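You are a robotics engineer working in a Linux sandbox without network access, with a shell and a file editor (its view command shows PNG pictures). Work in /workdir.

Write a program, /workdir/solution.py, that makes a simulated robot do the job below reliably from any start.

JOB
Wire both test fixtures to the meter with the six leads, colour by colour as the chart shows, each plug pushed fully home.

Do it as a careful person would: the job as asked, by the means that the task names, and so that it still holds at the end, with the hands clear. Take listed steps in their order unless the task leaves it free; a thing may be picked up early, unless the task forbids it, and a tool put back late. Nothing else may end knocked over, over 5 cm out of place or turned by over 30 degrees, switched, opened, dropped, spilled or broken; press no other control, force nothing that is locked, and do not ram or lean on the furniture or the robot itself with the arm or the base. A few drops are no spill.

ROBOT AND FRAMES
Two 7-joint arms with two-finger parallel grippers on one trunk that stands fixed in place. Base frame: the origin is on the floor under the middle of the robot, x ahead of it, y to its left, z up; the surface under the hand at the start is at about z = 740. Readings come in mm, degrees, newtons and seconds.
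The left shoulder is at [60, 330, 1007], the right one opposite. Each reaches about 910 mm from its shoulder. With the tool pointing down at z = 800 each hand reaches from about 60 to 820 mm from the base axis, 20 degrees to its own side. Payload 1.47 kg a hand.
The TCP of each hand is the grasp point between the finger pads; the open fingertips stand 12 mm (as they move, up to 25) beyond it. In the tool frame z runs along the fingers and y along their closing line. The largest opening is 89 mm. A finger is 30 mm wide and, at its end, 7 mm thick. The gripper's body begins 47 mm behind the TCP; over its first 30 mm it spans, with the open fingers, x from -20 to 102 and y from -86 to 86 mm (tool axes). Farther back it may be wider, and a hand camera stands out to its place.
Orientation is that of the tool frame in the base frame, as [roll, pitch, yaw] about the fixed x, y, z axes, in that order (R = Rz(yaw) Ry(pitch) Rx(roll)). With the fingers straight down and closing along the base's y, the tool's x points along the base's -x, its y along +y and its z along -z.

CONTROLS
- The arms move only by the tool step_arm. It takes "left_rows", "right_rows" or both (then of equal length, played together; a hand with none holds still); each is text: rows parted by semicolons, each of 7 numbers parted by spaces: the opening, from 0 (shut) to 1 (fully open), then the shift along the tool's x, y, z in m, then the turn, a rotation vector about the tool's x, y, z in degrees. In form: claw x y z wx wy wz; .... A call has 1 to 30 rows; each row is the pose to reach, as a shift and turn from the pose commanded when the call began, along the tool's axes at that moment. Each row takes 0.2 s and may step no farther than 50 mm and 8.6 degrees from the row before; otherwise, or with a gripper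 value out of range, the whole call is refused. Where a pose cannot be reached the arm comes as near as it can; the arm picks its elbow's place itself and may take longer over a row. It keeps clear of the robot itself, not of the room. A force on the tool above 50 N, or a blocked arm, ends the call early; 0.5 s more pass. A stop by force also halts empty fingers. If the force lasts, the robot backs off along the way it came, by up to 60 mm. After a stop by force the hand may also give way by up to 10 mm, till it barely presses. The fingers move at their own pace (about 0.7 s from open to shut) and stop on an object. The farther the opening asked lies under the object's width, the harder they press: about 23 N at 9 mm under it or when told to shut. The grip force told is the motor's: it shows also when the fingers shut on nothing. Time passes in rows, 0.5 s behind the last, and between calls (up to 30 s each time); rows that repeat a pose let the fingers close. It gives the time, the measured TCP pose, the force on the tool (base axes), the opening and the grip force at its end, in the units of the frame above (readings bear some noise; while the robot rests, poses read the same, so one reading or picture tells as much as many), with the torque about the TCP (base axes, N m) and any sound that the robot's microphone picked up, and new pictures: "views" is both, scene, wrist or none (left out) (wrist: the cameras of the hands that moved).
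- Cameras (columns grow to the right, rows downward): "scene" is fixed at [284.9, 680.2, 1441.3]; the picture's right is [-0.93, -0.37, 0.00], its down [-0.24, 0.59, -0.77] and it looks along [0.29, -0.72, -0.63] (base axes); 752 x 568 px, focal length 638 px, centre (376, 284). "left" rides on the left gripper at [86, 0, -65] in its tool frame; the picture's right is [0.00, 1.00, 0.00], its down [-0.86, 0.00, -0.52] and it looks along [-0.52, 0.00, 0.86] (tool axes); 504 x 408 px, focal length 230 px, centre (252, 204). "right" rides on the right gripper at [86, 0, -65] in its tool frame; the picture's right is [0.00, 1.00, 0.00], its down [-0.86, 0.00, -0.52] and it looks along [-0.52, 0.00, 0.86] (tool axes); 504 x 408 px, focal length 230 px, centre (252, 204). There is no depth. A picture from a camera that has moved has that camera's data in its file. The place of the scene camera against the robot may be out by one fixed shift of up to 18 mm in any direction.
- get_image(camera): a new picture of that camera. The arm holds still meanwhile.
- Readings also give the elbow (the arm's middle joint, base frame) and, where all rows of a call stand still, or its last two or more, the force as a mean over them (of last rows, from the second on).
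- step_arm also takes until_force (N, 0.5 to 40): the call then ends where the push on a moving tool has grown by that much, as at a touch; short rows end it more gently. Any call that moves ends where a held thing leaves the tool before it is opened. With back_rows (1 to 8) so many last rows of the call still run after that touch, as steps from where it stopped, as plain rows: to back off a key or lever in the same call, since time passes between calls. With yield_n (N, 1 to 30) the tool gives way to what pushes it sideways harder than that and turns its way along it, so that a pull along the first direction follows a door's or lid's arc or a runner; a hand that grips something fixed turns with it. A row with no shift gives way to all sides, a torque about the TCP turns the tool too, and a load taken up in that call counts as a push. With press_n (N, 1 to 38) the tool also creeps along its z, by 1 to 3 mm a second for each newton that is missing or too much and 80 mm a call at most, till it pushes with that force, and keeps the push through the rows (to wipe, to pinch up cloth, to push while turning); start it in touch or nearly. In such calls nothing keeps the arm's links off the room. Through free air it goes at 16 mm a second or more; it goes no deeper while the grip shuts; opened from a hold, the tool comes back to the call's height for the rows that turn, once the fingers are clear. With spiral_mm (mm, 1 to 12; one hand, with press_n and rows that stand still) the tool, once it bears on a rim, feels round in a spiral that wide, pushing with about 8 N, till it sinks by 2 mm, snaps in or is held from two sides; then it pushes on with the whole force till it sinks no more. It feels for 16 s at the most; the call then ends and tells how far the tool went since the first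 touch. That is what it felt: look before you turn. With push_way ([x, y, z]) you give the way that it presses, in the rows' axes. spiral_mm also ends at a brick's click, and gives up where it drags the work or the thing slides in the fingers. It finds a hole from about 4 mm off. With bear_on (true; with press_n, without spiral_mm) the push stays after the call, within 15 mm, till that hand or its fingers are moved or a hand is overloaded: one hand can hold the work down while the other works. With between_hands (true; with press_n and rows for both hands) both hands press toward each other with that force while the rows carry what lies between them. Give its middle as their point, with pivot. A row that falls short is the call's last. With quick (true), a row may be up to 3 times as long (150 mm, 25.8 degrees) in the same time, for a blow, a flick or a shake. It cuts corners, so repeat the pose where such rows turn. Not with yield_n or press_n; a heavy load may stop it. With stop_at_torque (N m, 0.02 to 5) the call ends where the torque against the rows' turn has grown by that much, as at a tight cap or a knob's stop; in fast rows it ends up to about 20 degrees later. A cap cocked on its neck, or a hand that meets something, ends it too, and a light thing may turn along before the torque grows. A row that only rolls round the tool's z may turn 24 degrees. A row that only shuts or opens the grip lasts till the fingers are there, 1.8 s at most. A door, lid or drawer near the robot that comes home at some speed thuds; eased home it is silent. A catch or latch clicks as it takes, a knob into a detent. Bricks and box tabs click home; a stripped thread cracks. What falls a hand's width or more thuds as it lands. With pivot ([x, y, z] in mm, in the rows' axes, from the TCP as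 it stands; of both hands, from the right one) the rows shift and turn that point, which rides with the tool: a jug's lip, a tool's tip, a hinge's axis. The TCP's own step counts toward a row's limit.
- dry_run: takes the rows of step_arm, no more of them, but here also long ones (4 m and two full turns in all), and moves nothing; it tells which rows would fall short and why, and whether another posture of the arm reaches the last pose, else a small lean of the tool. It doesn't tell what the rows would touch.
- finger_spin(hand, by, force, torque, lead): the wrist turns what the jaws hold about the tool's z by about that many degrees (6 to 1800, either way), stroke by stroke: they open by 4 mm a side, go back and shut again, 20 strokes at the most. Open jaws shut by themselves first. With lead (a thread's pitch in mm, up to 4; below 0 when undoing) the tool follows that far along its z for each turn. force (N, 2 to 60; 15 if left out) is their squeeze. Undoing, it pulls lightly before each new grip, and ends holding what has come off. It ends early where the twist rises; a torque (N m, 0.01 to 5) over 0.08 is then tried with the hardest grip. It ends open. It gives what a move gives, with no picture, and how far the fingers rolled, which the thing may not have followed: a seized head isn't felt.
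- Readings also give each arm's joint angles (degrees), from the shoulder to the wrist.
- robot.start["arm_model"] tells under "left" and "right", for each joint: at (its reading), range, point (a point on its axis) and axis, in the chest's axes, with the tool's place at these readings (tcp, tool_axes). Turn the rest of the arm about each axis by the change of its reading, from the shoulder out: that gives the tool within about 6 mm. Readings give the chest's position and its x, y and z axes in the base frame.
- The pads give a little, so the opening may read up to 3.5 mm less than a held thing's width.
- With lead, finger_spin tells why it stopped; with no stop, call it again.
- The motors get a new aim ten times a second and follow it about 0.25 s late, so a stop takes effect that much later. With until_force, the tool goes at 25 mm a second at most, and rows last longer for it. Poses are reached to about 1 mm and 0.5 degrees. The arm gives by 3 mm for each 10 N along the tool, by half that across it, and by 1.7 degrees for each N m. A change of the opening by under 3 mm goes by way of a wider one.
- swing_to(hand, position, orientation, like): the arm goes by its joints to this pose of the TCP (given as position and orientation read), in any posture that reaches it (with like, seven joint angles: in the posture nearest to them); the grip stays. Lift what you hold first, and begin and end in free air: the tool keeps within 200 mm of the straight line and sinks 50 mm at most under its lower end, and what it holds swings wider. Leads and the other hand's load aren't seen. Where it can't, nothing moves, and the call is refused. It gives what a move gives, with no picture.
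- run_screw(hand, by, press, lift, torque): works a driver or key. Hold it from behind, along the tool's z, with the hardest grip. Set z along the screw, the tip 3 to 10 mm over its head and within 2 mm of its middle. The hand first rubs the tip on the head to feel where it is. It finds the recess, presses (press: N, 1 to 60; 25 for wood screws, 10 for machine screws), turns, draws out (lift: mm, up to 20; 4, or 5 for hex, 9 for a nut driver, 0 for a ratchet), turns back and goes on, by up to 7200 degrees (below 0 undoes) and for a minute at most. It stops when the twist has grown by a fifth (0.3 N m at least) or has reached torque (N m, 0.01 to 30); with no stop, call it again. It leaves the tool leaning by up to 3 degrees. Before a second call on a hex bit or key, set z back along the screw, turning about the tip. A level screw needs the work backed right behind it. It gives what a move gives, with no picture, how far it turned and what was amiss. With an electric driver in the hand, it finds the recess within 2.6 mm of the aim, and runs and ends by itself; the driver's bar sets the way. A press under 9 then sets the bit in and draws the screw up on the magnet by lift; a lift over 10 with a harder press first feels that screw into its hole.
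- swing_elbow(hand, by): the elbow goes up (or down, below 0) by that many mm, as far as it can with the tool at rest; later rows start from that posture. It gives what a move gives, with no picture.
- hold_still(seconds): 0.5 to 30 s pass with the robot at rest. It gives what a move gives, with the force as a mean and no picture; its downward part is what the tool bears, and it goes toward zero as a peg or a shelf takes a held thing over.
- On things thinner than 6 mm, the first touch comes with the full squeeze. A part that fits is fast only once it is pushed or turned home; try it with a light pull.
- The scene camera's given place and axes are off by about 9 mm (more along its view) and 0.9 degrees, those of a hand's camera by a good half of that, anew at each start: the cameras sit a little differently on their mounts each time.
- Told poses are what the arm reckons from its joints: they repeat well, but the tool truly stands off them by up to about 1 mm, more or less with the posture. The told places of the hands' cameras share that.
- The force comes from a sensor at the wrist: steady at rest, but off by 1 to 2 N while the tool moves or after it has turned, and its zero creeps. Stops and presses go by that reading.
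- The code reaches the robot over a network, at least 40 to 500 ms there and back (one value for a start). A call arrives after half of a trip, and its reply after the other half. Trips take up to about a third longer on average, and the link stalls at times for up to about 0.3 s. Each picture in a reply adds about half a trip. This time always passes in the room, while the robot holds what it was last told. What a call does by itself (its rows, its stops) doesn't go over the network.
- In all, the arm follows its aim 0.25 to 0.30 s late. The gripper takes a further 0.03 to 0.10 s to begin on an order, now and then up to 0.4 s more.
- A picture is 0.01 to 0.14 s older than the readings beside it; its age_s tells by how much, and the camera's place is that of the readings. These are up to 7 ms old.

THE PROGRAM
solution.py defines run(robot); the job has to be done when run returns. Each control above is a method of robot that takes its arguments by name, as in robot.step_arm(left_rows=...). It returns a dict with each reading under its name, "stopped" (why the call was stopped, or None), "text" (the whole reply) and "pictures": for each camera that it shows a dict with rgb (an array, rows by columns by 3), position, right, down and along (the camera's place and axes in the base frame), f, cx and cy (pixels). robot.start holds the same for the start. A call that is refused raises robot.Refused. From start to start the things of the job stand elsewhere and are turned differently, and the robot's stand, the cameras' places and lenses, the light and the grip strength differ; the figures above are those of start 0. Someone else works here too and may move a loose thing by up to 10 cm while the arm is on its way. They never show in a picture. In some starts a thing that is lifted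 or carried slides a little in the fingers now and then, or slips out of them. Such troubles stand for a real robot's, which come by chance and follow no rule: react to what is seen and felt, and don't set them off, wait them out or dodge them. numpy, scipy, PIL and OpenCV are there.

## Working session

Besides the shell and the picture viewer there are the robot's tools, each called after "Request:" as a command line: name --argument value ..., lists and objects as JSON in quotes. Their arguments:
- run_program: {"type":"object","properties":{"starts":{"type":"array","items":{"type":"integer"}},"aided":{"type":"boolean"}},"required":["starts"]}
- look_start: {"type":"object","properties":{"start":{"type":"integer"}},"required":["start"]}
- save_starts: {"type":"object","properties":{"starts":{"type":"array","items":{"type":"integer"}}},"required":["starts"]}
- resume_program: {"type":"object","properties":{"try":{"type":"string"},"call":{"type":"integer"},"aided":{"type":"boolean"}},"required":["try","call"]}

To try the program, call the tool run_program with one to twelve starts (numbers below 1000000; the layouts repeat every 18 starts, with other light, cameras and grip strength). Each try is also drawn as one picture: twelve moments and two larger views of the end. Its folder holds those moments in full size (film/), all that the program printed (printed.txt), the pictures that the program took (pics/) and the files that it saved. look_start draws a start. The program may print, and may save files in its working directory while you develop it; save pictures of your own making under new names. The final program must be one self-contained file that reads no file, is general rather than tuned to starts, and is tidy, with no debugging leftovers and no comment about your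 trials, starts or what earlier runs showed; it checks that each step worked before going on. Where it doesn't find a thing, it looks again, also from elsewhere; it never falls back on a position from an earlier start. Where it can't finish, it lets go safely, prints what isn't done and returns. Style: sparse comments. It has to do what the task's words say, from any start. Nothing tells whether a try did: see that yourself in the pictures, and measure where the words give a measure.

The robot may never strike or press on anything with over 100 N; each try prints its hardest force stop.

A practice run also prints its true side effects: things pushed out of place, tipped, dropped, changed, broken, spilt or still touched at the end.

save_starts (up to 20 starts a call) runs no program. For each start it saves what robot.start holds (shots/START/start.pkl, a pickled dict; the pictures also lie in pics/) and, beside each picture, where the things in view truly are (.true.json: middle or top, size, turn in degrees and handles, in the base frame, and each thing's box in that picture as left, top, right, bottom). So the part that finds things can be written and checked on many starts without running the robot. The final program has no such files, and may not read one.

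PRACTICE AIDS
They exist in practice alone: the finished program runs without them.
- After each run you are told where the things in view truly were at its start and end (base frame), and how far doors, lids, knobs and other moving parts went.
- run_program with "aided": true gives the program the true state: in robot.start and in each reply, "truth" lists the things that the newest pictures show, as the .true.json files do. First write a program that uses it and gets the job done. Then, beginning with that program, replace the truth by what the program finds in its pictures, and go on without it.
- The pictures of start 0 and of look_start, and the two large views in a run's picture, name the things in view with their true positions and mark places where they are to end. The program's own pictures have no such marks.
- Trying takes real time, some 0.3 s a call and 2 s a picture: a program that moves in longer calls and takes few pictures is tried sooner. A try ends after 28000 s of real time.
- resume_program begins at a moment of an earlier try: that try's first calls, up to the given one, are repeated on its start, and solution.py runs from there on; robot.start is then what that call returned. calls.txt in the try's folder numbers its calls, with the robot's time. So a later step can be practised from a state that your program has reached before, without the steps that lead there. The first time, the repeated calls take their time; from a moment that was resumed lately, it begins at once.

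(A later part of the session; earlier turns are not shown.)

View /workdir/tmp/a.png

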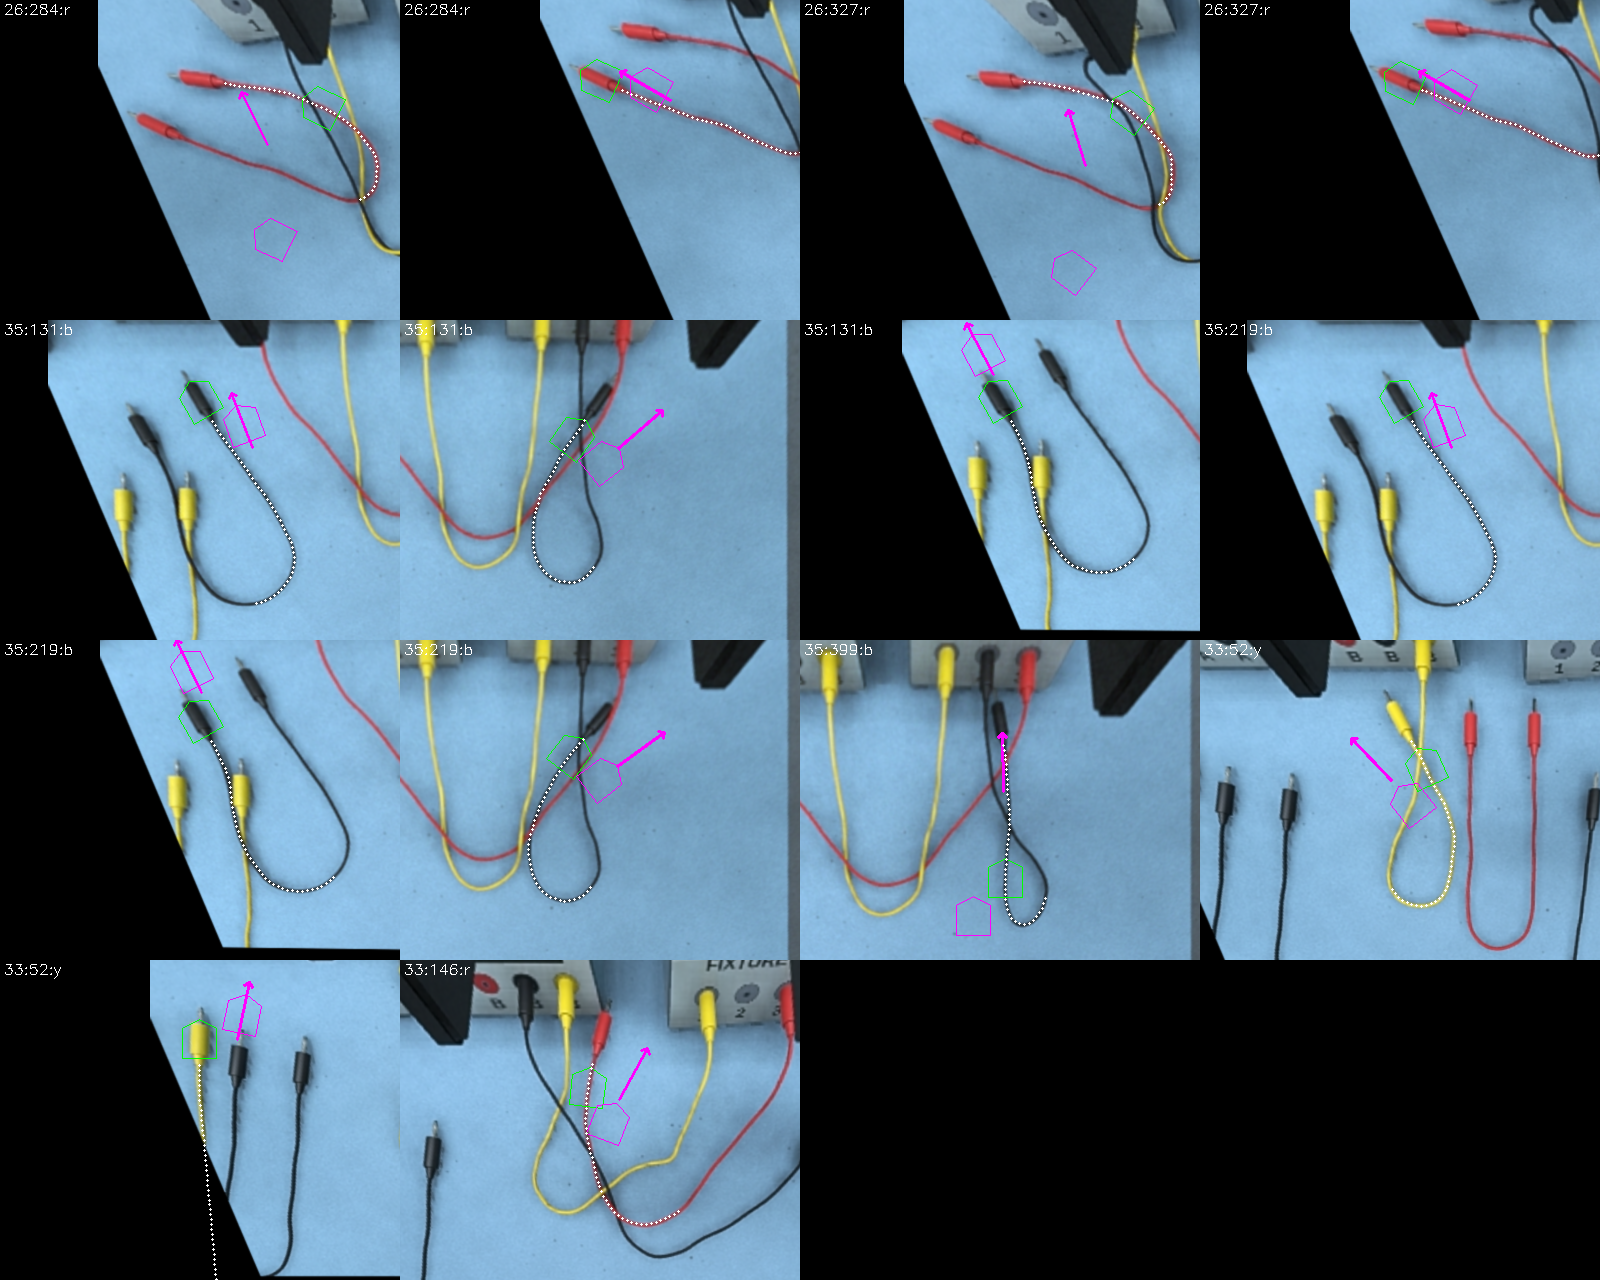

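```bash
cd /workdir && ls && wc -l src/* && cat src/a_head.py src/f_bench.py
```

```text
base.py
build.sh
dev.py
dig.py
ed.py
kin.py
pics
reg.py
runs
sh.py
shots
show.py
solution.py
src
src_008b
src_009
src_012
src_015
st.py
start0
t1.py
t10.py
t11.py
t12.py
t13.py
t2.py
t3.py
t4.py
t5.py
t6.py
t7.py
t8.py
t9.py
tmp
top.py
util.py
  116 src/a_head.py
  162 src/b_rig.py
  243 src/c_plug.py
  127 src/d_cable.py
  168 src/e_hand.py
  242 src/f_bench.py
  524 src/g_job.py
   59 src/z_debug.py
 1641 total
"""Wires two test fixtures to the meter with six banana leads. Lengths in mm, angles in degrees."""
import contextlib
import functools
import itertools
import re
from dataclasses import dataclass

import cv2
import numpy as np
from scipy import ndimage
from scipy.optimize import least_squares
from scipy.spatial.transform import Rotation

# The chart: lead colours of each group of sockets, from left to right.
FIXTURE_COLOURS = {"A": ("red", "black", "yellow"), "B": ("yellow", "black", "red")}
METER_COLOURS = ("red", "black", "yellow")

PITCH, RING_R, SOCKET_HEIGHT = 36.0, 10.5, 41.7
PIN, BARREL, TAIL = 18.0, 30.0, 10.5
PIN_R, BARREL_R, TAIL_R, END_R = 2.0, 6.3, 4.5, 2.6
CABLE = 420.0
FINGER_REACH, FINGER_HALF, FINGER_THICK = 24.0, 15.0, 7.0
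OPENING, FULL_OPEN = 21.0, 89.0
ROUGH_TABLE_Z = 740.0
UP = np.array([0.0, 0.0, 1.0])


class Setback(Exception):
    """A step did not work out."""


def heading(yaw, pitch=0.0):
    a, b = np.radians(yaw), np.radians(pitch)
    return np.array([np.cos(a) * np.cos(b), np.sin(a) * np.cos(b), np.sin(b)])


def yaw_of(v):
    return float(np.degrees(np.arctan2(v[1], v[0])))


def wrap(angle):
    return (angle + 180.0) % 360.0 - 180.0


def flat_distance(a, b):
    return float(np.hypot(a[0] - b[0], a[1] - b[1]))


def gap(points, others):
    """The least level distance between two sets of points."""
    return float(np.linalg.norm(points[:, None, :2] - others[:, :2], axis=2).min())


def at_height(point, z):
    return np.array([point[0], point[1], z], float)


def lattice(*spans):
    """All sums of steps along some directions, each given as (direction, first, last, spacing)."""
    rows = [np.outer(np.arange(first, last + spacing / 2, spacing), way) for way, first, last, spacing in spans]
    return functools.reduce(lambda sums, row: (sums[:, None] + row).reshape(-1, 3), rows)


class View:
    """A hand camera's picture, placed with the estimated error of its mount."""

    def __init__(self, picture, mount, tcp, tool, width):
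        self.rgb = np.asarray(picture["rgb"], np.float32)
        self.tcp, self.tool, self.width = tcp, tool, width
        self.f = picture["f"]
        self.centre = np.array([picture["cx"], picture["cy"]]) - 0.5
        self.told_position = np.asarray(picture["position"], float)
        self.told_axes = np.array([picture[k] for k in ("right", "down", "along")], float).T
        self.remount(mount)

    def remount(self, mount):
        self.position = self.told_position + self.told_axes @ mount[:3]
        self.axes = self.told_axes @ Rotation.from_rotvec(mount[3:], degrees=True).as_matrix()
        return self

    def project(self, points):
        q = (points - self.position) @ self.axes
        return q[..., :2] / np.maximum(q[..., 2:], 1.0) * self.f + self.centre

    def meet(self, pixels, z):
        """Where the rays through these pixels reach that height."""
        rays = np.c_[(pixels - self.centre) / self.f, np.ones(len(pixels))] @ self.axes.T
        return self.position + rays * (z - self.position[2]) / np.minimum(rays[:, 2:], -1e-3)

    def sample(self, image, points, outside=np.nan):
        return read_pixels(image, self.project(points), outside)

    def cover(self, solids):
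        """Mask of the pixels taken by convex solids, each given by its corners."""
        mask = np.zeros(self.rgb.shape[:2], np.float32)
        for corners in solids:
            pixels = np.clip(self.project(corners), -2e4, 2e4).astype(np.int32)
            cv2.fillConvexPoly(mask, cv2.convexHull(pixels), 1.0)
        return mask

    def fingers(self, margin):
        inner, half = self.width / 2 - margin, FINGER_HALF + margin
        reach = FINGER_REACH - 12 * (self.width / FULL_OPEN) ** 3
        levels = ((reach + margin, 10), (reach - 34, 22), (-47, 70))
        return [self.tcp + np.array([(x, side * y, z) for x in (-half, half) for z, thick in levels
                                     for y in (inner, inner + thick + 2 * margin)]) @ self.tool.T for side in (-1, 1)]


def read_pixels(image, pixels, outside=np.nan):
    grid = np.clip(pixels, -1e4, 1e4).astype(np.float32).reshape(-1, pixels.shape[-2], 2)
    out = cv2.remap(image, grid, None, cv2.INTER_LINEAR, borderValue=(outside,) * 4)
    return out.reshape(pixels.shape[:-1] + image.shape[2:])


def ramp(value, low, high):
    return np.clip((value - low) / (high - low), 0, 1)


# ---------------------------------------------------------------- the bench and the order of work

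NIP_BEHIND_SHOULDER = 18.5
# The hand's bulk in the tool frame: all of it when open, and the fingers when about to grip.
OPEN_HAND, FINGERS = (np.array([(x, y, z) for z, half, back in levels for x in np.linspace(-18, back, 4)
                                for y in np.linspace(-half, half, 7)])
                      for levels in (((24, 50, 15), (-10, 60, 15), (-47, 78, 102)), ((24, 18, 15), (-10, 30, 15))))


@dataclass(eq=False)
class Socket:
    side: str
    box: str
    index: int
    colour: str
    filled: bool = False
    home: bool = False

    def __str__(self):
        place = f"meter {self.side}" if self.box == "meter" else f"fixture {self.side}{self.index + 1}"
        return f"{self.colour} plug at {place}"


@dataclass
class Hold:
    """A grip on a lead, turned by skew against it; stretch is the lead's line from there to the plug."""
    hand: Hand
    pose: Pose
    skew: float
    stretch: np.ndarray = None

    @property
    def opening(self):
        return OPENING + abs(self.skew) / 2

    @property
    def along(self):
        return self.pose.yaw - self.skew

    @property
    def length(self):
        return (len(self.stretch) - 1) * TRACE_STEP

    @property
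    def stiff(self):
        return self.length < 80


def grip_pose(hand, plug, tilt, skew=0.0):
    nip = plug.at(-NIP_BEHIND_SHOULDER) + (FINGER_HALF * np.sin(np.radians(tilt)) - BARREL_R) * UP
    return Pose(nip, hand.own_yaw(plug.yaw + skew), tilt)


def room_for(room, plug):
    return room.around(plug.at(-NIP_BEHIND_SHOULDER), plug.yaw, NIP_BEHIND_SHOULDER + PIN)


class Bench:
    """The cases, their sockets, and what the hands can do among them."""

    def __init__(self, hands):
        self.hands = hands
        self.boxes = {}
        self.sockets = []
        for first, side in ((0, "A"), (3, "B")):
            self.sockets += [Socket(side, side, k, colour) for k, colour in enumerate(FIXTURE_COLOURS[side])]
            self.sockets += [Socket(side, "meter", first + k, colour) for k, colour in enumerate(METER_COLOURS)]

    def pair(self, side, colour):
        return [s for s in self.sockets if (s.side, s.colour) == (side, colour)]

    def open_colours(self, side):
        return [colour for colour in COLOURS if not all(s.filled for s in self.pair(side, colour))]

    def box(self, name, hand):
        """A case as the given hand measures it."""
        box = hand.boxes.get(name, self.boxes[name])
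        return Box(name, at_height(box.centre, hand.table + SOCKET_HEIGHT), box.yaw)

    def follow_box(self, name, hand, view):
        """Takes note if a case has slid."""
        old = self.box(name, hand)
        new = find_again(view, old)
        LOG("    %sbox" % ("!" * int(flat_distance(new.centre, old.centre) > 1)), name, new.centre - old.centre, "%.1f" % (new.yaw - old.yaw))  # DEBUG
        if np.abs(new.sockets() - old.sockets()).max() > 1.2:
            self.boxes[name] = new
            for other in self.hands.values():
                other.boxes.pop(name, None)

    def seat(self, socket, hand=None):
        """A plug that is home in this socket."""
        box = self.box(socket.box, hand or self.hands[socket.side])
        return Plug(socket.colour, box.sockets()[socket.index], box.yaw)

    def seated(self):
        return [self.seat(socket) for socket in self.sockets if socket.filled]

    def plan(self, hand, reach):
        solids = [box.corners(4) for box in self.boxes.values()]
        solids += [solid for plug in self.seated() for solid in plug.solids(2.5)[1:3]]
        return Plan(hand.look(), hand.table + BARREL_R, solids, reach)

    def clearance(self, points):
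        return min([float(np.min(box.distance(points))) for box in self.boxes.values()], default=0.0)

    def before_cases(self, point):
        meter = self.boxes["meter"]
        offset = meter.centre - point
        return 0 < offset @ heading(meter.yaw) < 300 and abs(offset @ heading(meter.yaw + 90)) < 450

    def admits(self, hand, pose):
        """Whether the hand can stand on the table in this pose, clear of the cases and of plugs that are home."""
        if not hand.can_take(pose) or any(np.linalg.norm((pose.nip - other.nip) / [30, 30, 120]) < 1
                                          and abs(pose.yaw - other.yaw) < 10 for other in hand.unreached):
            return False
        whole, fingers = (pose.tcp + hull @ pose.axes.T for hull in (OPEN_HAND, FINGERS))
        return self.clearance(whole) > 3 and all(
            gap(fingers, plug.at(np.linspace(0, -BARREL - TAIL, 6))) > BARREL_R + 2 for plug in self.seated())

    def way(self, plug, socket, hands=None):
        """The hold for taking the plug straight to the socket, or None."""
        seat = self.seat(socket)
        options = itertools.product(hands or self.hands.values(), (6, 10, 14, 18), (0, -12, 12, -24, 24))
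        for hand, tilt, skew in sorted(options, key=lambda o: 9 * (o[0] is not self.hands[socket.side]) + o[1] + abs(o[2])):
            pose = grip_pose(hand, plug, tilt, skew)
            if self.admits(hand, pose) and hand.can_take(grip_pose(hand, seat, tilt)):
                return Hold(hand, pose, skew)
        return None

    def entry(self, hold, room, side_cost):
        """The nearest place where the fingers can come down freely, to sweep from there to the hold; or None."""
        pose, steps = hold.pose, lattice((heading(0), -66, 54, 3), (heading(90), -36, 36, 3))
        steps = steps[np.argsort(np.abs(steps) @ [1, side_cost, 0])]
        shifts = Rotation.from_euler("z", hold.along, degrees=True).apply(steps)
        gaps = room.around(pose.nip + shifts, pose.yaw, opening=hold.opening)
        free = shifts[gaps > np.minimum(np.linalg.norm(shifts, axis=1) / 6, 2)]
        return next((entry for entry in map(pose.shifted, free) if self.admits(hold.hand, entry)), None)

    def holds(self, plug, cable):
        """The ways to take hold of a lead, from its plug backward."""
        line = spaced([plug.at(-NIP_BEHIND_SHOULDER + 2 * TRACE_STEP), *cable])
        for hand, k in itertools.product(self.hands.values(), (2, 3, *range(11, len(line) - 2))):
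            middle, along = line[k - 2:k + 3].mean(axis=0), yaw_of(line[k - 2] - line[k + 2])
            for skew, turn, tilt in itertools.product((0, -24, 24), (0, 180), (1, 6, 14)):
                pose = Pose(at_height(middle, hand.table + FINGER_HALF * np.sin(np.radians(tilt))),
                            hand.own_yaw(along + turn + skew), tilt)
                if self.admits(hand, pose):
                    yield Hold(hand, pose, skew, line[k:1:-1])
                    break

    def pulls(self, plug, hold):
        """Where a hold can be taken, the nearest first, and how the plug should lie then."""
        shifts = np.array([length * heading(yaw) for length in range(50, 240, 15) for yaw in range(0, 360, 10)])
        if hold.stiff:
            for spot in plug.middle + shifts:
                turn = np.clip(wrap(yaw_of(spot - plug.at(-CABLE / 2)) - plug.yaw), -60, 60)
                nip = spot + Rotation.from_euler("z", turn, degrees=True).apply(hold.pose.nip - plug.middle)
                yield Pose(nip, hold.pose.yaw + turn, hold.pose.tilt), Plug.around(plug.colour, spot, plug.yaw + turn)
        else:
            joints = np.linspace(0, len(hold.stretch) - 1, round(hold.length / 50) + 1).astype(int)
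            *_, leaders, ends = trail(hold.stretch[joints], shifts[:, :2])
            for shift, leader, end in zip(shifts, leaders, ends):
                yield hold.pose.shifted(shift), Plug.around(plug.colour, at_height(end, plug.middle[2]), yaw_of(end - leader))

    def best_pull(self, room, plug, socket, hold, bound):
        """The cost, if below the bound, and the goal of the pull that leaves the plug freest and easiest to take."""
        anchors = [self.seat(s).at(-BARREL) for s in self.pair(socket.side, socket.colour) if s.filled]
        best = None
        for goal, moved in self.pulls(plug, hold):
            pull = flat_distance(goal.nip, hold.pose.nip)
            cost = (pull + 2 * max((moved.middle - plug.middle) @ heading(plug.yaw), 0)) / 60
            if (cost > bound or flat_distance(moved.middle, plug.middle) < 45 or self.clearance(moved.middle) < 50
                    or any(flat_distance(goal.nip, anchor) > CABLE - 50 - hold.length for anchor in anchors)):
                continue
            crossings = room.around(np.linspace(hold.pose.nip, goal.nip, 12)[3:], goal.yaw, opening=0) < 0
            cost += (np.interp(room_for(room, moved), [-1, 3, 14], [6, 2, 0]) + (moved.yaw / 45) ** 2
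                     + np.maximum.accumulate(crossings).mean() * pull / 20)
            if cost < bound and self.before_cases(goal.nip) and self.admits(hold.hand, goal):
                ways = [self.way(Plug.around(plug.colour, moved.middle, moved.yaw + spring), socket) for spring in (-10, 10)]
                cost += sum(abs(way.skew) / 24 if way else 3 for way in ways)
                if cost < bound:
                    bound, best = cost, goal
        return bound, best


@dataclass(eq=False)
class Stage:
    """How a lead lies, and the moves open to it: (plug, socket, next stage, cost)."""
    line: np.ndarray
    moves: list


def crowding(plug, line):
    near = gap(plug.spine[:5:2], line)
    return 0.7 * ramp(near, 26, 17) + 0.3 * ramp(near, 50, 20)


def first_stage(bench, side, plan, plugs):
    """The ways to finish one lead, from its loose plugs."""
    sockets = bench.pair(side, plugs[0].colour)
    empty = [s for s in sockets if not s.filled]
    ends = plugs + [bench.seat(s) for s in sockets if s.filled]
    halves = [course(plan, end) for end in ends]

    def effort(plug, socket):
        way = bench.way(plug, socket)
        return abs(plug.yaw) / 300 + (0.15 * (way.hand is not bench.hands[side]) + abs(way.skew) / 50 if way else 1.3)

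    done = Stage(lie(*map(bench.seat, sockets), False)[0], [])
    moves = []
    for (k, plug), socket in itertools.product(enumerate(plugs), empty):
        cost, after = effort(plug, socket) + sum(crowding(plug, h) for h in halves if h is not halves[k]), done
        if len(plugs) == 2:
            mate, last = plugs[1 - k], empty[1 - empty.index(socket)]
            seat = bench.seat(socket)
            line, turned_mate = lie(seat, mate, True)
            crossed = (plug.middle - mate.middle) @ (seat.shoulder - bench.seat(last).shoulder) < 0
            cost += 1.3 * crossed + ramp(flat_distance(seat.middle, mate.middle), 260, 380)
            later = (effort(turned_mate, last) + 2 * (not bench.way(mate, last))
                     + crowding(turned_mate, line[:len(line) // 2]))
            after = Stage(line, [(turned_mate, last, done, later)])
        moves.append((plug, socket, after, cost))
    return Stage(np.concatenate(halves), moves)


def best_move(stages, penalty):
    """The first move of the order in which the fewest plugs get covered by leads before their turn."""
    def options(state):
        for k, stage in enumerate(state):
            others = state[:k] + state[k + 1:]
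            for plug, socket, after, cost in stage.moves:
                cost += sum(crowding(plug, other.line) + 0.04 * (len(other.moves) == 1) for other in others)
                yield cost + rest(state[:k] + (after,) + state[k + 1:]), plug, socket

    @functools.lru_cache(maxsize=None)
    def rest(state):
        return min((option[0] for option in options(state)), default=0.0)

    LOG("  plan", " ".join("%s%.0f>%s%d:%.2f" % (p.colour[0], p.middle[1], s.box[0], s.index, c) for c, p, s in sorted(options(tuple(stages)), key=lambda o: o[0])[:4]))  # DEBUG
    return min(options(tuple(stages)), key=lambda option: option[0] + penalty(option[1]))[1:]
```

```bash
cd /workdir && sed -n 1,420p src/g_job.py
```

```text
# ---------------------------------------------------------------- the job

HOVER_HEIGHT, CARRY_HEIGHT, OVER_CASES = 55.0, 60.0, 150.0
STANDOFF = 14.0
# The middle of the space that is searched for the meter.
ROUGH_METER = np.array([650.0, -60.0, ROUGH_TABLE_Z + SOCKET_HEIGHT])
SURVEY_OFFSETS = ((0, 0, 0), (0, 120, 0), (0, -120, 0), (90, 0, 0), (-70, 0, 0))
# Camera places for finding the leads: before the meter, toward the side in work, over the table.
VIEWPOINTS = ((245, 185, 320), (230, 60, 290), (230, 310, 290), (300, 150, 340), (150, 330, 320), (245, -90, 320))


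@dataclass
class Held:
    """A plug in the fingers: its shoulder in the tool frame, and the tool's tilt at which it lies level."""
    colour: str
    shoulder: np.ndarray
    tilt: float

    @staticmethod
    def of(plug, hand):
        return Held(plug.colour, (plug.shoulder - hand.tcp) @ hand.axes, hand.pose.tilt - plug.pitch)

    def plug(self, hand):
        return Plug(self.colour, hand.tcp + hand.axes @ self.shoulder, hand.pose.yaw, hand.pose.tilt - self.tilt)

    def pose(self, tip, yaw):
        axes = tool_axes(yaw, self.tilt)
        return Pose(tip - PIN * heading(yaw) + axes @ (FINGER_REACH * UP - self.shoulder), yaw, self.tilt)


def own_axes(plug):
    """Forward and sideways, as fit_outline takes them."""
    return np.array([[*heading(plug.yaw), 0, 0], [*heading(plug.yaw + 90), 0, 0]])


class Job:
    def __init__(self, robot):
        self.failures = (Setback, robot.Refused)
        self.hands = {"A": Hand(robot, "left"), "B": Hand(robot, "right")}
        self.bench = Bench(self.hands)
        self.active = None
        self.taken_from = None
        self.mates = {}
        self.missed = []
        DBG['job'] = self  # DEBUG

    def travel(self, hand, goal, opening=None):
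        start = hand.pose
        near = self.bench.clearance(np.linspace(start.nip, goal.nip, 20))
        z = hand.table + (OVER_CASES if near < 100 else CARRY_HEIGHT + 10)
        if start.nip[2] < hand.table + HOVER_HEIGHT - 10:
            hand.move(start.at_height(hand.table + CARRY_HEIGHT), step=20)
        via = [pose.at_height(z) for pose in (hand.pose, goal) if pose.nip[2] < z - 2]
        hand.move(*via, goal, opening=opening, step=45, settle=1)

    def go_aloft(self, hand, pose):
        """Goes to a pose high over the table and takes up a free posture there."""
        with contextlib.suppress(Setback):
            self.travel(hand, pose, FULL_OPEN)
        if hand.pose.nip[2] < hand.table + OVER_CASES:
            raise Setback("the hand did not come clear")
        if not (hand.is_at(pose) and hand.elbow_is_out):
            hand.swing(pose)

    def park(self, hand):
        self.go_aloft(hand, Pose(np.array([380.0, hand.sign * 400.0, hand.table + 290]), hand.sign * 30.0, 0.0))

    def stand_ready(self, hand):
        meter = self.bench.boxes["meter"].centre if self.bench.boxes else ROUGH_METER
        nip = at_height(meter + [-170, hand.sign * 120, 0], hand.table + 220)
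        self.go_aloft(hand, hand.within_reach(Pose(nip, 0.0, 0.0)))

    def use(self, hand):
        if self.active is not hand:
            for other in self.hands.values():
                if other is not hand:
                    self.park(other)
            self.active = hand
            self.stand_ready(hand)

    def measure(self, name, offset):
        """Finds the meter and one fixture, and measures them together with that side's camera mount."""
        hand, known = self.hands[name], self.bench.boxes
        self.use(hand)
        middle = ROUGH_METER + offset
        if known:
            middle[1] += known["meter"].centre[1] - ROUGH_METER[1]
        self.travel(hand, camera_pose(middle + [-370, hand.sign * 130, 180], 0.0, 30.0), FULL_OPEN)
        views = [hand.look()]
        meter = find_panel(views[0], "meter", middle, 150, 220, np.arange(-12, 13, 4))
        known.setdefault("meter", meter)
        ahead, aside = heading(meter.yaw), hand.sign * heading(meter.yaw + 90)
        self.travel(hand, camera_pose(meter.centre + 190 * aside - 250 * ahead + 120 * UP + offset / 3, meter.yaw, 32.0))
        views.append(hand.look())
        boxes = {"meter": meter, name: find_panel(views[1], name, meter.centre + 275 * aside + offset / 2, 70, 70,
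                                                  meter.yaw + np.arange(-36, 37, 6))}

        def fit(search, needed):
            sightings = [(v, n, find_rings(v.remount(hand.mount), b, search)) for v in views for n, b in boxes.items()]
            if any(sum(len(rings) for _, n, rings in sightings if n == box) < needed for box in boxes):
                raise Setback("too few sockets were seen")
            mount, fitted, miss = adjust([s for s in sightings if s[2]], boxes, hand.mount)
            LOG("  fit", [len(s[2]) for s in sightings], mount, [np.r_[b.centre, b.yaw] for b in fitted.values()], "%.2f" % miss)  # DEBUG
            if miss > 0.8:
                raise Setback("the views of the sockets disagree")
            hand.mount = mount
            boxes.update(fitted)

        fit(12, 3)
        half = boxes["meter"].centre + 2 * PITCH * aside
        for target, yaw, tilt in ((half, meter.yaw - hand.sign * 25, 25), (half, meter.yaw + hand.sign * 10, 6),
                                  (boxes[name].centre, boxes[name].yaw + hand.sign * 30, 25),
                                  (boxes[name].centre, boxes[name].yaw, 6)):
            back, high = (190, 110) if tilt > 10 else (150, 145)
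            hand.move(hand.within_reach(camera_pose(target - back * heading(yaw) + high * UP, yaw, tilt)), settle=1)
            views.append(hand.look())
        fit(7, 8)
        hand.boxes = boxes
        hand.table = boxes["meter"].centre[2] - SOCKET_HEIGHT
        known.update(boxes)
        for k, v in enumerate(views): KEEP("survey%d" % k, v, hand)  # DEBUG

    def survey(self, name):
        for offset in SURVEY_OFFSETS:
            try:
                return self.measure(name, np.array(offset))
            except self.failures as failure:
                print(f"Looking for the meter and fixture {name} again: {failure}")
                self.recover()
        raise Setback(f"the meter or fixture {name} was not found")

    def overview(self, side, before, aside, height):
        hand, meter = self.hands[side], self.bench.boxes["meter"]
        self.use(hand)
        position = at_height(meter.centre - before * heading(meter.yaw) + hand.sign * aside * heading(meter.yaw + 90),
                             hand.table + height)
        yaw = hand.sign * max(0.0, hand.sign * yaw_of(position + [86, 0, 0] - hand.shoulder) - 15)
        self.go_aloft(hand, hand.within_reach(camera_pose(position, yaw, -8.0)))
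        plan = self.bench.plan(hand, 380)
        KEEP("over", plan.view, hand, extra=[(p.colour, p.shoulder, p.yaw) for p in self.bench.seated()])  # DEBUG
        return plan

    def loose_ends(self, side, colour, plan, seen):
        """The loose plugs of the lead that belongs to this side, as far as the plan shows them."""
        plugs = [p for p in seen if p.colour == colour and p.score + trace(plan, p, 100)[1] > 1.35]
        LOG("  seen", " ".join("%s(%.0f,%.0f,%.0f|%.2f)" % (p.colour[0], *p.middle[:2], p.yaw, p.score) for p in plugs))  # DEBUG
        filled = [s for s in self.bench.pair(side, colour) if s.filled]
        if not filled or not plugs:
            count = sum(not s.filled for s in self.bench.sockets if s.colour == colour)
            return sorted(plugs[:count], key=lambda p: -self.hands[side].sign * p.middle[1])[:2]
        support = links(plan, self.bench.seat(filled[0]), plugs)
        LOG("  links", np.round(support * 100))  # DEBUG
        if (side, colour) in self.mates:
            support += [0.15 * ramp(flat_distance(p.middle, self.mates[side, colour].middle), 60, 20) for p in plugs]
        if sum(not s.filled for s in self.bench.sockets if s.colour == colour) == 1:
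            support += [p.score for p in plugs]
        return [plugs[support.argmax()]] if support.max() > 0.68 else []

    def find_leads(self, side):
        """For each colour still to be wired here, the plan that shows its lead best and the loose plugs."""
        wanted = {c: sum(not s.filled for s in self.bench.pair(side, c)) for c in self.bench.open_colours(side)}
        found = {}
        for viewpoint in VIEWPOINTS:
            plan = self.overview(side, *viewpoint)
            seen = plan.plugs()
            for colour in list(wanted):
                plugs = self.loose_ends(side, colour, plan, seen)
                if plugs:
                    found[colour] = plan, plugs
                if len(plugs) == wanted[colour]:
                    del wanted[colour]
            if not wanted:
                return found
        plan = self.overview(side, *VIEWPOINTS[0])
        seated = [self.bench.seat(s) for colour in wanted for s in self.bench.pair(side, colour) if s.filled]
        return found or {plug.colour: (plan, [far_end(plan, plug)]) for plug in seated}

    def locate(self, hand, plug):
        """Finds the plug anew from close by; gives it and the room around it."""
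        plan = self.bench.plan(hand, 190)
        near = [p for p in plan.plugs(plug.middle) if p.colour == plug.colour and p.score > 0.5]
        KEEP("hover", plan.view, hand, near[0] if near else plug, [(p.colour, p.shoulder, p.yaw) for p in self.bench.seated()])  # DEBUG
        if not near:
            raise Setback("the plug is no longer there")
        plug = min(near, key=lambda p: flat_distance(p.middle, plug.middle) - 40 * p.score)
        plug = fit_outline(plan.view, plug, np.eye(5)[[0, 1, 3]], [3, 3, 8], 2.0)
        CHECK("hover", plug)  # DEBUG
        return plug, Room(plan, plug, self.bench.seated(), 120)

    def touch_down(self, hand, pose):
        """Lowers the fingers onto the table, or onto a cable that lies on it."""
        if not hand.feel(pose.shifted(-5 * UP), force=4):
            raise Setback("the table was not felt")
        height = hand.pose.nip[2] - pose.nip[2]
        LOG("    touch at %.1f" % height)  # DEBUG
        if height > hand.felt_table + 5:
            raise Setback("the fingers came down on something")
        if height < hand.felt_table + 1.5:
            hand.felt_table = (hand.felt_table + 2 * height) / 3
            hand.move(pose.shifted((height + 0.8) * UP))

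    def sweep_in(self, hold, entry):
        """Comes down at the entry, goes over to the lead's line and along it, pushing other cables aside."""
        hand, pose, ahead = hold.hand, hold.pose, heading(hold.along)
        along = (entry.nip - pose.nip) @ ahead
        in_line, over = pose.shifted(along * ahead), (hand.felt_table + 2 * BARREL_R + 2) * UP
        hand.move(entry.shifted(52 * UP), opening=hold.opening, step=17, settle=2)
        if hand.feel(entry.shifted(over), force=5, step=10):
            raise Setback("the fingers came down on something")
        if flat_distance(entry.nip, in_line.nip) > 1 and hand.feel(in_line.shifted(over), force=5):
            raise Setback("a cable does not give way")
        self.touch_down(hand, in_line)
        if abs(along) > 1:
            if hand.feel(pose.at_height(hand.pose.nip[2] + 0.5), force=5):
                raise Setback("a cable does not give way")
            self.touch_down(hand, pose)

    def shut(self, hand):
        """Shuts the fingers; if they catch a cable beside the plug, shuts them again above that cable."""
        self.taken_from = hand.pose
        hand.set_opening(0)
        if hand.width > 13.7:
            LOG("    !wide %.1f" % hand.width)  # DEBUG
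            hand.set_opening(OPENING)
            hand.move(hand.pose.shifted(2.8 * UP))
            hand.set_opening(0)
        LOG("    width %.1f" % hand.width)  # DEBUG
        if hand.width < 1:
            raise Setback("the fingers shut on nothing")

    def pick(self, hold, entry, room):
        """Takes hold of a plug, draws it out from under other cables and lifts it a little."""
        hand, pose = hold.hand, hold.pose
        self.sweep_in(hold, entry)
        self.shut(hand)
        covered = room.around(entry.nip, entry.yaw, NIP_BEHIND_SHOULDER + PIN) < 0
        clear = entry.shifted(-22 * covered * heading(pose.yaw))
        if flat_distance(clear.nip, pose.nip) > 5 and self.bench.admits(hand, clear):
            hand.feel(clear.at_height(hand.pose.nip[2] + 2), force=5, step=5)
            self.taken_from = hand.pose.at_height(self.taken_from.nip[2])
        if not hand.holds_plug:
            raise Setback("the fingers did not close on the plug")
        hand.move(self.taken_from.shifted(22 * UP), step=11, settle=1)

    def gauge(self, hand, colour):
        """Measures how the plug just lifted sits in the fingers."""
        view, pose = hand.look(), hand.pose
        ahead = heading(pose.yaw)
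        z = hand.table + BARREL_R + pose.nip[2] - self.taken_from.nip[2]
        plug = Plug(colour, at_height(pose.nip + NIP_BEHIND_SHOULDER * ahead, z), pose.yaw)
        KEEP("grip", view, hand, plug)  # DEBUG
        plug = seek_outline(view, plug, lattice((ahead, -10, 14, 1), (heading(pose.yaw + 90), -1.5, 1.5, 0.5)))
        plug = fit_outline(view, plug, own_axes(plug), [2, 2], 2.0)
        CHECK("grip", plug)  # DEBUG
        if colour_of(view, plug) != colour or not 12 < (plug.shoulder - pose.nip) @ ahead < 29:
            raise Setback("the plug sits badly in the fingers")
        return Held.of(plug, hand)

    def carry(self, hand, goal):
        """Takes the held plug to the goal, low over the table and along the front of the cases."""
        z = hand.table + CARRY_HEIGHT
        back = -heading(self.bench.boxes["meter"].yaw)

        def in_front(pose):
            while self.bench.clearance(pose.nip) < 75:
                pose = pose.shifted(5 * back)
            return pose

        start, end = hand.pose.at_height(z), goal.at_height(z)
        lane = [start, *(in_front(start.toward(end, share)) for share in (0.0, 0.25, 0.5, 0.75, 1.0)), end]
        if hand.feel(*lane, goal, force=8, step=22):
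            LOG("    !caught", hand.pose.nip, hand.force)  # DEBUG
            raise Setback("the lead is caught")
        hand.move(goal, settle=1)

    def set_down(self, hand):
        hand.feel(hand.pose.at_height(self.taken_from.nip[2] + 0.5), force=4, step=5)
        hand.set_opening(hand.width + 8)
        self.taken_from = None

    def come_clear(self, hand):
        """Lifts the hand; if a cable hangs on the fingers, gives way toward its pull till it drops off."""
        z = hand.table + 200
        for _ in range(4):
            if hand.pose.nip[2] > z - 5 or not hand.feel(hand.pose.at_height(z), force=5, step=20):
                return
            LOG("    !snagged", hand.pose.nip, hand.force)  # DEBUG
            hand.feel(hand.pose.shifted(30 * heading(yaw_of(hand.force))), force=8, step=10)
        raise Setback("a cable hangs on the fingers")

    def choose_hold(self, room, plug, socket):
        """The freest hold near the plug from which it can be drawn to a better place, and that hold's goal."""
        def cost(hold):
            pose = hold.pose
            return (hold.length / 50 + abs(pose.yaw) / 120 + pose.tilt / 6 + abs(hold.skew) / 20
                    + (hold.hand is not self.active) + 4 * self.misses_at(pose.nip)
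                    + np.interp(room.around(pose.nip, pose.yaw, opening=hold.opening), [-1, 2, 7], [9, 2, 0]))

        least, best = np.inf, None
        for hold in sorted(self.bench.holds(plug, room.cable), key=cost)[:30:3]:
            effort, goal = self.bench.best_pull(room, plug, socket, hold, least - cost(hold))
            if goal:
                least, best = cost(hold) + effort, (hold, goal)
        if not best:
            raise Setback("the lead can't be drawn anywhere")
        return best

    def shift(self, plan, plug, socket):
        """Draws a plug that can't be taken as it lies to a better place."""
        room = Room(plan, plug, self.bench.seated(), 230)
        hold, goal = self.choose_hold(room, plug, socket)
        hand, pose = hold.hand, hold.pose
        LOG("    shift: %s hold %.0f behind, skew %d tilt %d room %.1f, by" % (hand.side, hold.length, hold.skew, pose.tilt, room.around(pose.nip, pose.yaw)), goal.nip - pose.nip, "yaw %.0f turn %.0f" % (pose.yaw, goal.yaw - pose.yaw))  # DEBUG
        self.missed.append(pose.nip)
        self.use(hand)
        self.travel(hand, pose.at_height(hand.table + HOVER_HEIGHT))
        self.sweep_in(hold, pose)
        self.shut(hand)
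        KEEP("hold", hand.look(), hand)  # DEBUG
        lift = (20 if hold.stiff and room_for(room, plug) > 0 else 8) * UP
        hand.move(pose.shifted(lift))
        if not hand.draw(goal.shifted(lift), force=5, step=8):
            hand.feel(hand.pose.shifted(-20 * heading(yaw_of(goal.nip - pose.nip))), force=8, step=8)
        KEEP("drawn", hand.look(), hand)  # DEBUG
        self.set_down(hand)
        self.come_clear(hand)

    def sight(self, hand, held, socket, hole):
        """One look along the plug: where it now sits in the fingers, and where the hole is."""
        if not hand.holds_plug:
            raise Setback("the plug slipped out")
        view, plug = hand.look(), held.plug(hand)
        KEEP("near", view, hand, plug, (hole, socket.box, socket.index))  # DEBUG
        CHECK("carried", plug)  # DEBUG
        axes = own_axes(plug)
        forward, sideways = axes[:, :3] @ (fit_outline(view, plug, axes, [3, 1], 2.5).shoulder - plug.shoulder)
        LOG("    %sslide %.1f %.1f width %.1f" % ("!" * int(abs(forward) > 2), forward, sideways, hand.width))  # DEBUG
        plug.shoulder = plug.shoulder + np.array([forward * (abs(forward) > 2), sideways]) @ axes[:, :3]
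        found = find_hole(view, hole, self.bench.seat(socket, hand).yaw, socket.box == "meter" and held.colour == "black")
        return Held.of(plug, hand), hole if found is None else found

    def insert(self, hand, held, socket):
        seat = self.bench.seat(socket, hand)
        hole, yaw, ahead = seat.shoulder, seat.yaw, heading(seat.yaw)
        self.carry(hand, held.pose(hole - STANDOFF * ahead, yaw))
        for rise in (0.0, 1.8, -1.8):
            held, hole = self.sight(hand, held, socket, hole)
            aim = hole + rise * UP
            hand.sounds = ""
            hand.move(held.pose(aim - 7 * ahead, yaw), step=4)
            hand.feel(held.pose(aim - 6 * ahead, yaw), held.pose(aim + 12 * ahead, yaw), force=8, step=2)
            depth = (held.plug(hand).at(PIN) - hole) @ ahead
            LOG("    %sprobe" % ("!" * int(depth < 10)), held.plug(hand).at(PIN) - hole, hand.force, "tilt %.0f" % held.tilt, hole - seat.shoulder)  # DEBUG
            if depth > 7.5 and hand.holds_plug:
                return self.push_home(hand, socket)
            hand.move(hand.pose.shifted(-(STANDOFF + depth) * ahead), step=6, settle=1)
        raise Setback("the pin did not find the hole")

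    def push_home(self, hand, socket):
        """Pushes the held plug in till it snaps; if it doesn't, once more with a grip farther back."""
        ahead = heading(self.bench.seat(socket, hand).yaw)
        socket.filled, self.taken_from = True, None
        hand.feel(hand.pose.shifted(22 * ahead), force=16)
        LOG("    push", hand.pose.nip - self.bench.seat(socket, hand).shoulder, hand.force, hand.sounds)  # DEBUG
        hand.set_opening(OPENING)
        if "snap" not in hand.sounds:
            hand.move(hand.pose.shifted(-6 * ahead))
            hand.set_opening(0)
            hand.feel(hand.pose.shifted(15 * ahead), force=18)
            LOG("    !push again", hand.pose.nip - self.bench.seat(socket, hand).shoulder, hand.force, hand.sounds)  # DEBUG
            hand.set_opening(OPENING)
        hand.move(hand.pose.shifted(24 * UP), hand.pose.shifted(60 * UP - 25 * ahead), step=22)
        socket.home = "snap" in hand.sounds

    def misses_at(self, point):
        return sum(flat_distance(point, other) < 18 for other in self.missed)

    def connect(self, plan, plug, socket):
        """Takes a loose plug to its socket, or first to where it can be taken."""
        LOG("==", socket, plug.middle, plug.yaw)  # DEBUG
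        hold = self.bench.way(plug, socket)
        # After a miss, drawing the lead elsewhere takes turns with sweeping in from other directions.
        side_cost = (2.5, None, 10.0, None, 0.5, None)[self.misses_at(plug.middle) % 6]
        if hold and side_cost and plug.score:
            hand = hold.hand
            self.use(hand)
            self.travel(hand, hold.pose.at_height(hand.table + HOVER_HEIGHT), 0.9 * FULL_OPEN)
            plug, room = self.locate(hand, plug)
            hold = self.bench.way(plug, socket, [hand])
            entry = hold and self.bench.entry(hold, room, side_cost)
            LOG("    %s tilt %s skew %s room %.1f" % (hand.side, hold and hold.pose.tilt, hold and hold.skew, room_for(room, plug)), "entry", entry and (entry.nip - hold.pose.nip) @ own_axes(plug)[:, :3].T)  # DEBUG
            if entry:
                self.pick(hold, entry, room)
                return self.insert(hand, self.gauge(hand, plug.colour), socket)
        self.shift(plan, plug, socket)

    def let_go(self):
        """Lays what the hand still holds back where it was taken from, or else right below."""
        hand = self.active
        if self.taken_from and hand.width > 1 and hand.pose.nip[2] > hand.table + 12:
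            if flat_distance(hand.pose.nip, self.taken_from.nip) > 5:
                hand.feel(hand.pose.shifted(-20 * heading(hand.pose.yaw)), force=6, step=8)
                with contextlib.suppress(Setback):
                    self.carry(hand, self.taken_from.shifted(15 * UP))
            self.set_down(hand)
        if hand.opening == 0:
            hand.set_opening(max(hand.width + 6, OPENING))
        self.taken_from = None

    def recover(self):
        if self.active:
            with contextlib.suppress(*self.failures):
                self.let_go()
                self.come_clear(self.active)
                self.stand_ready(self.active)

    def wire(self, side):
        for _ in range(14):
```

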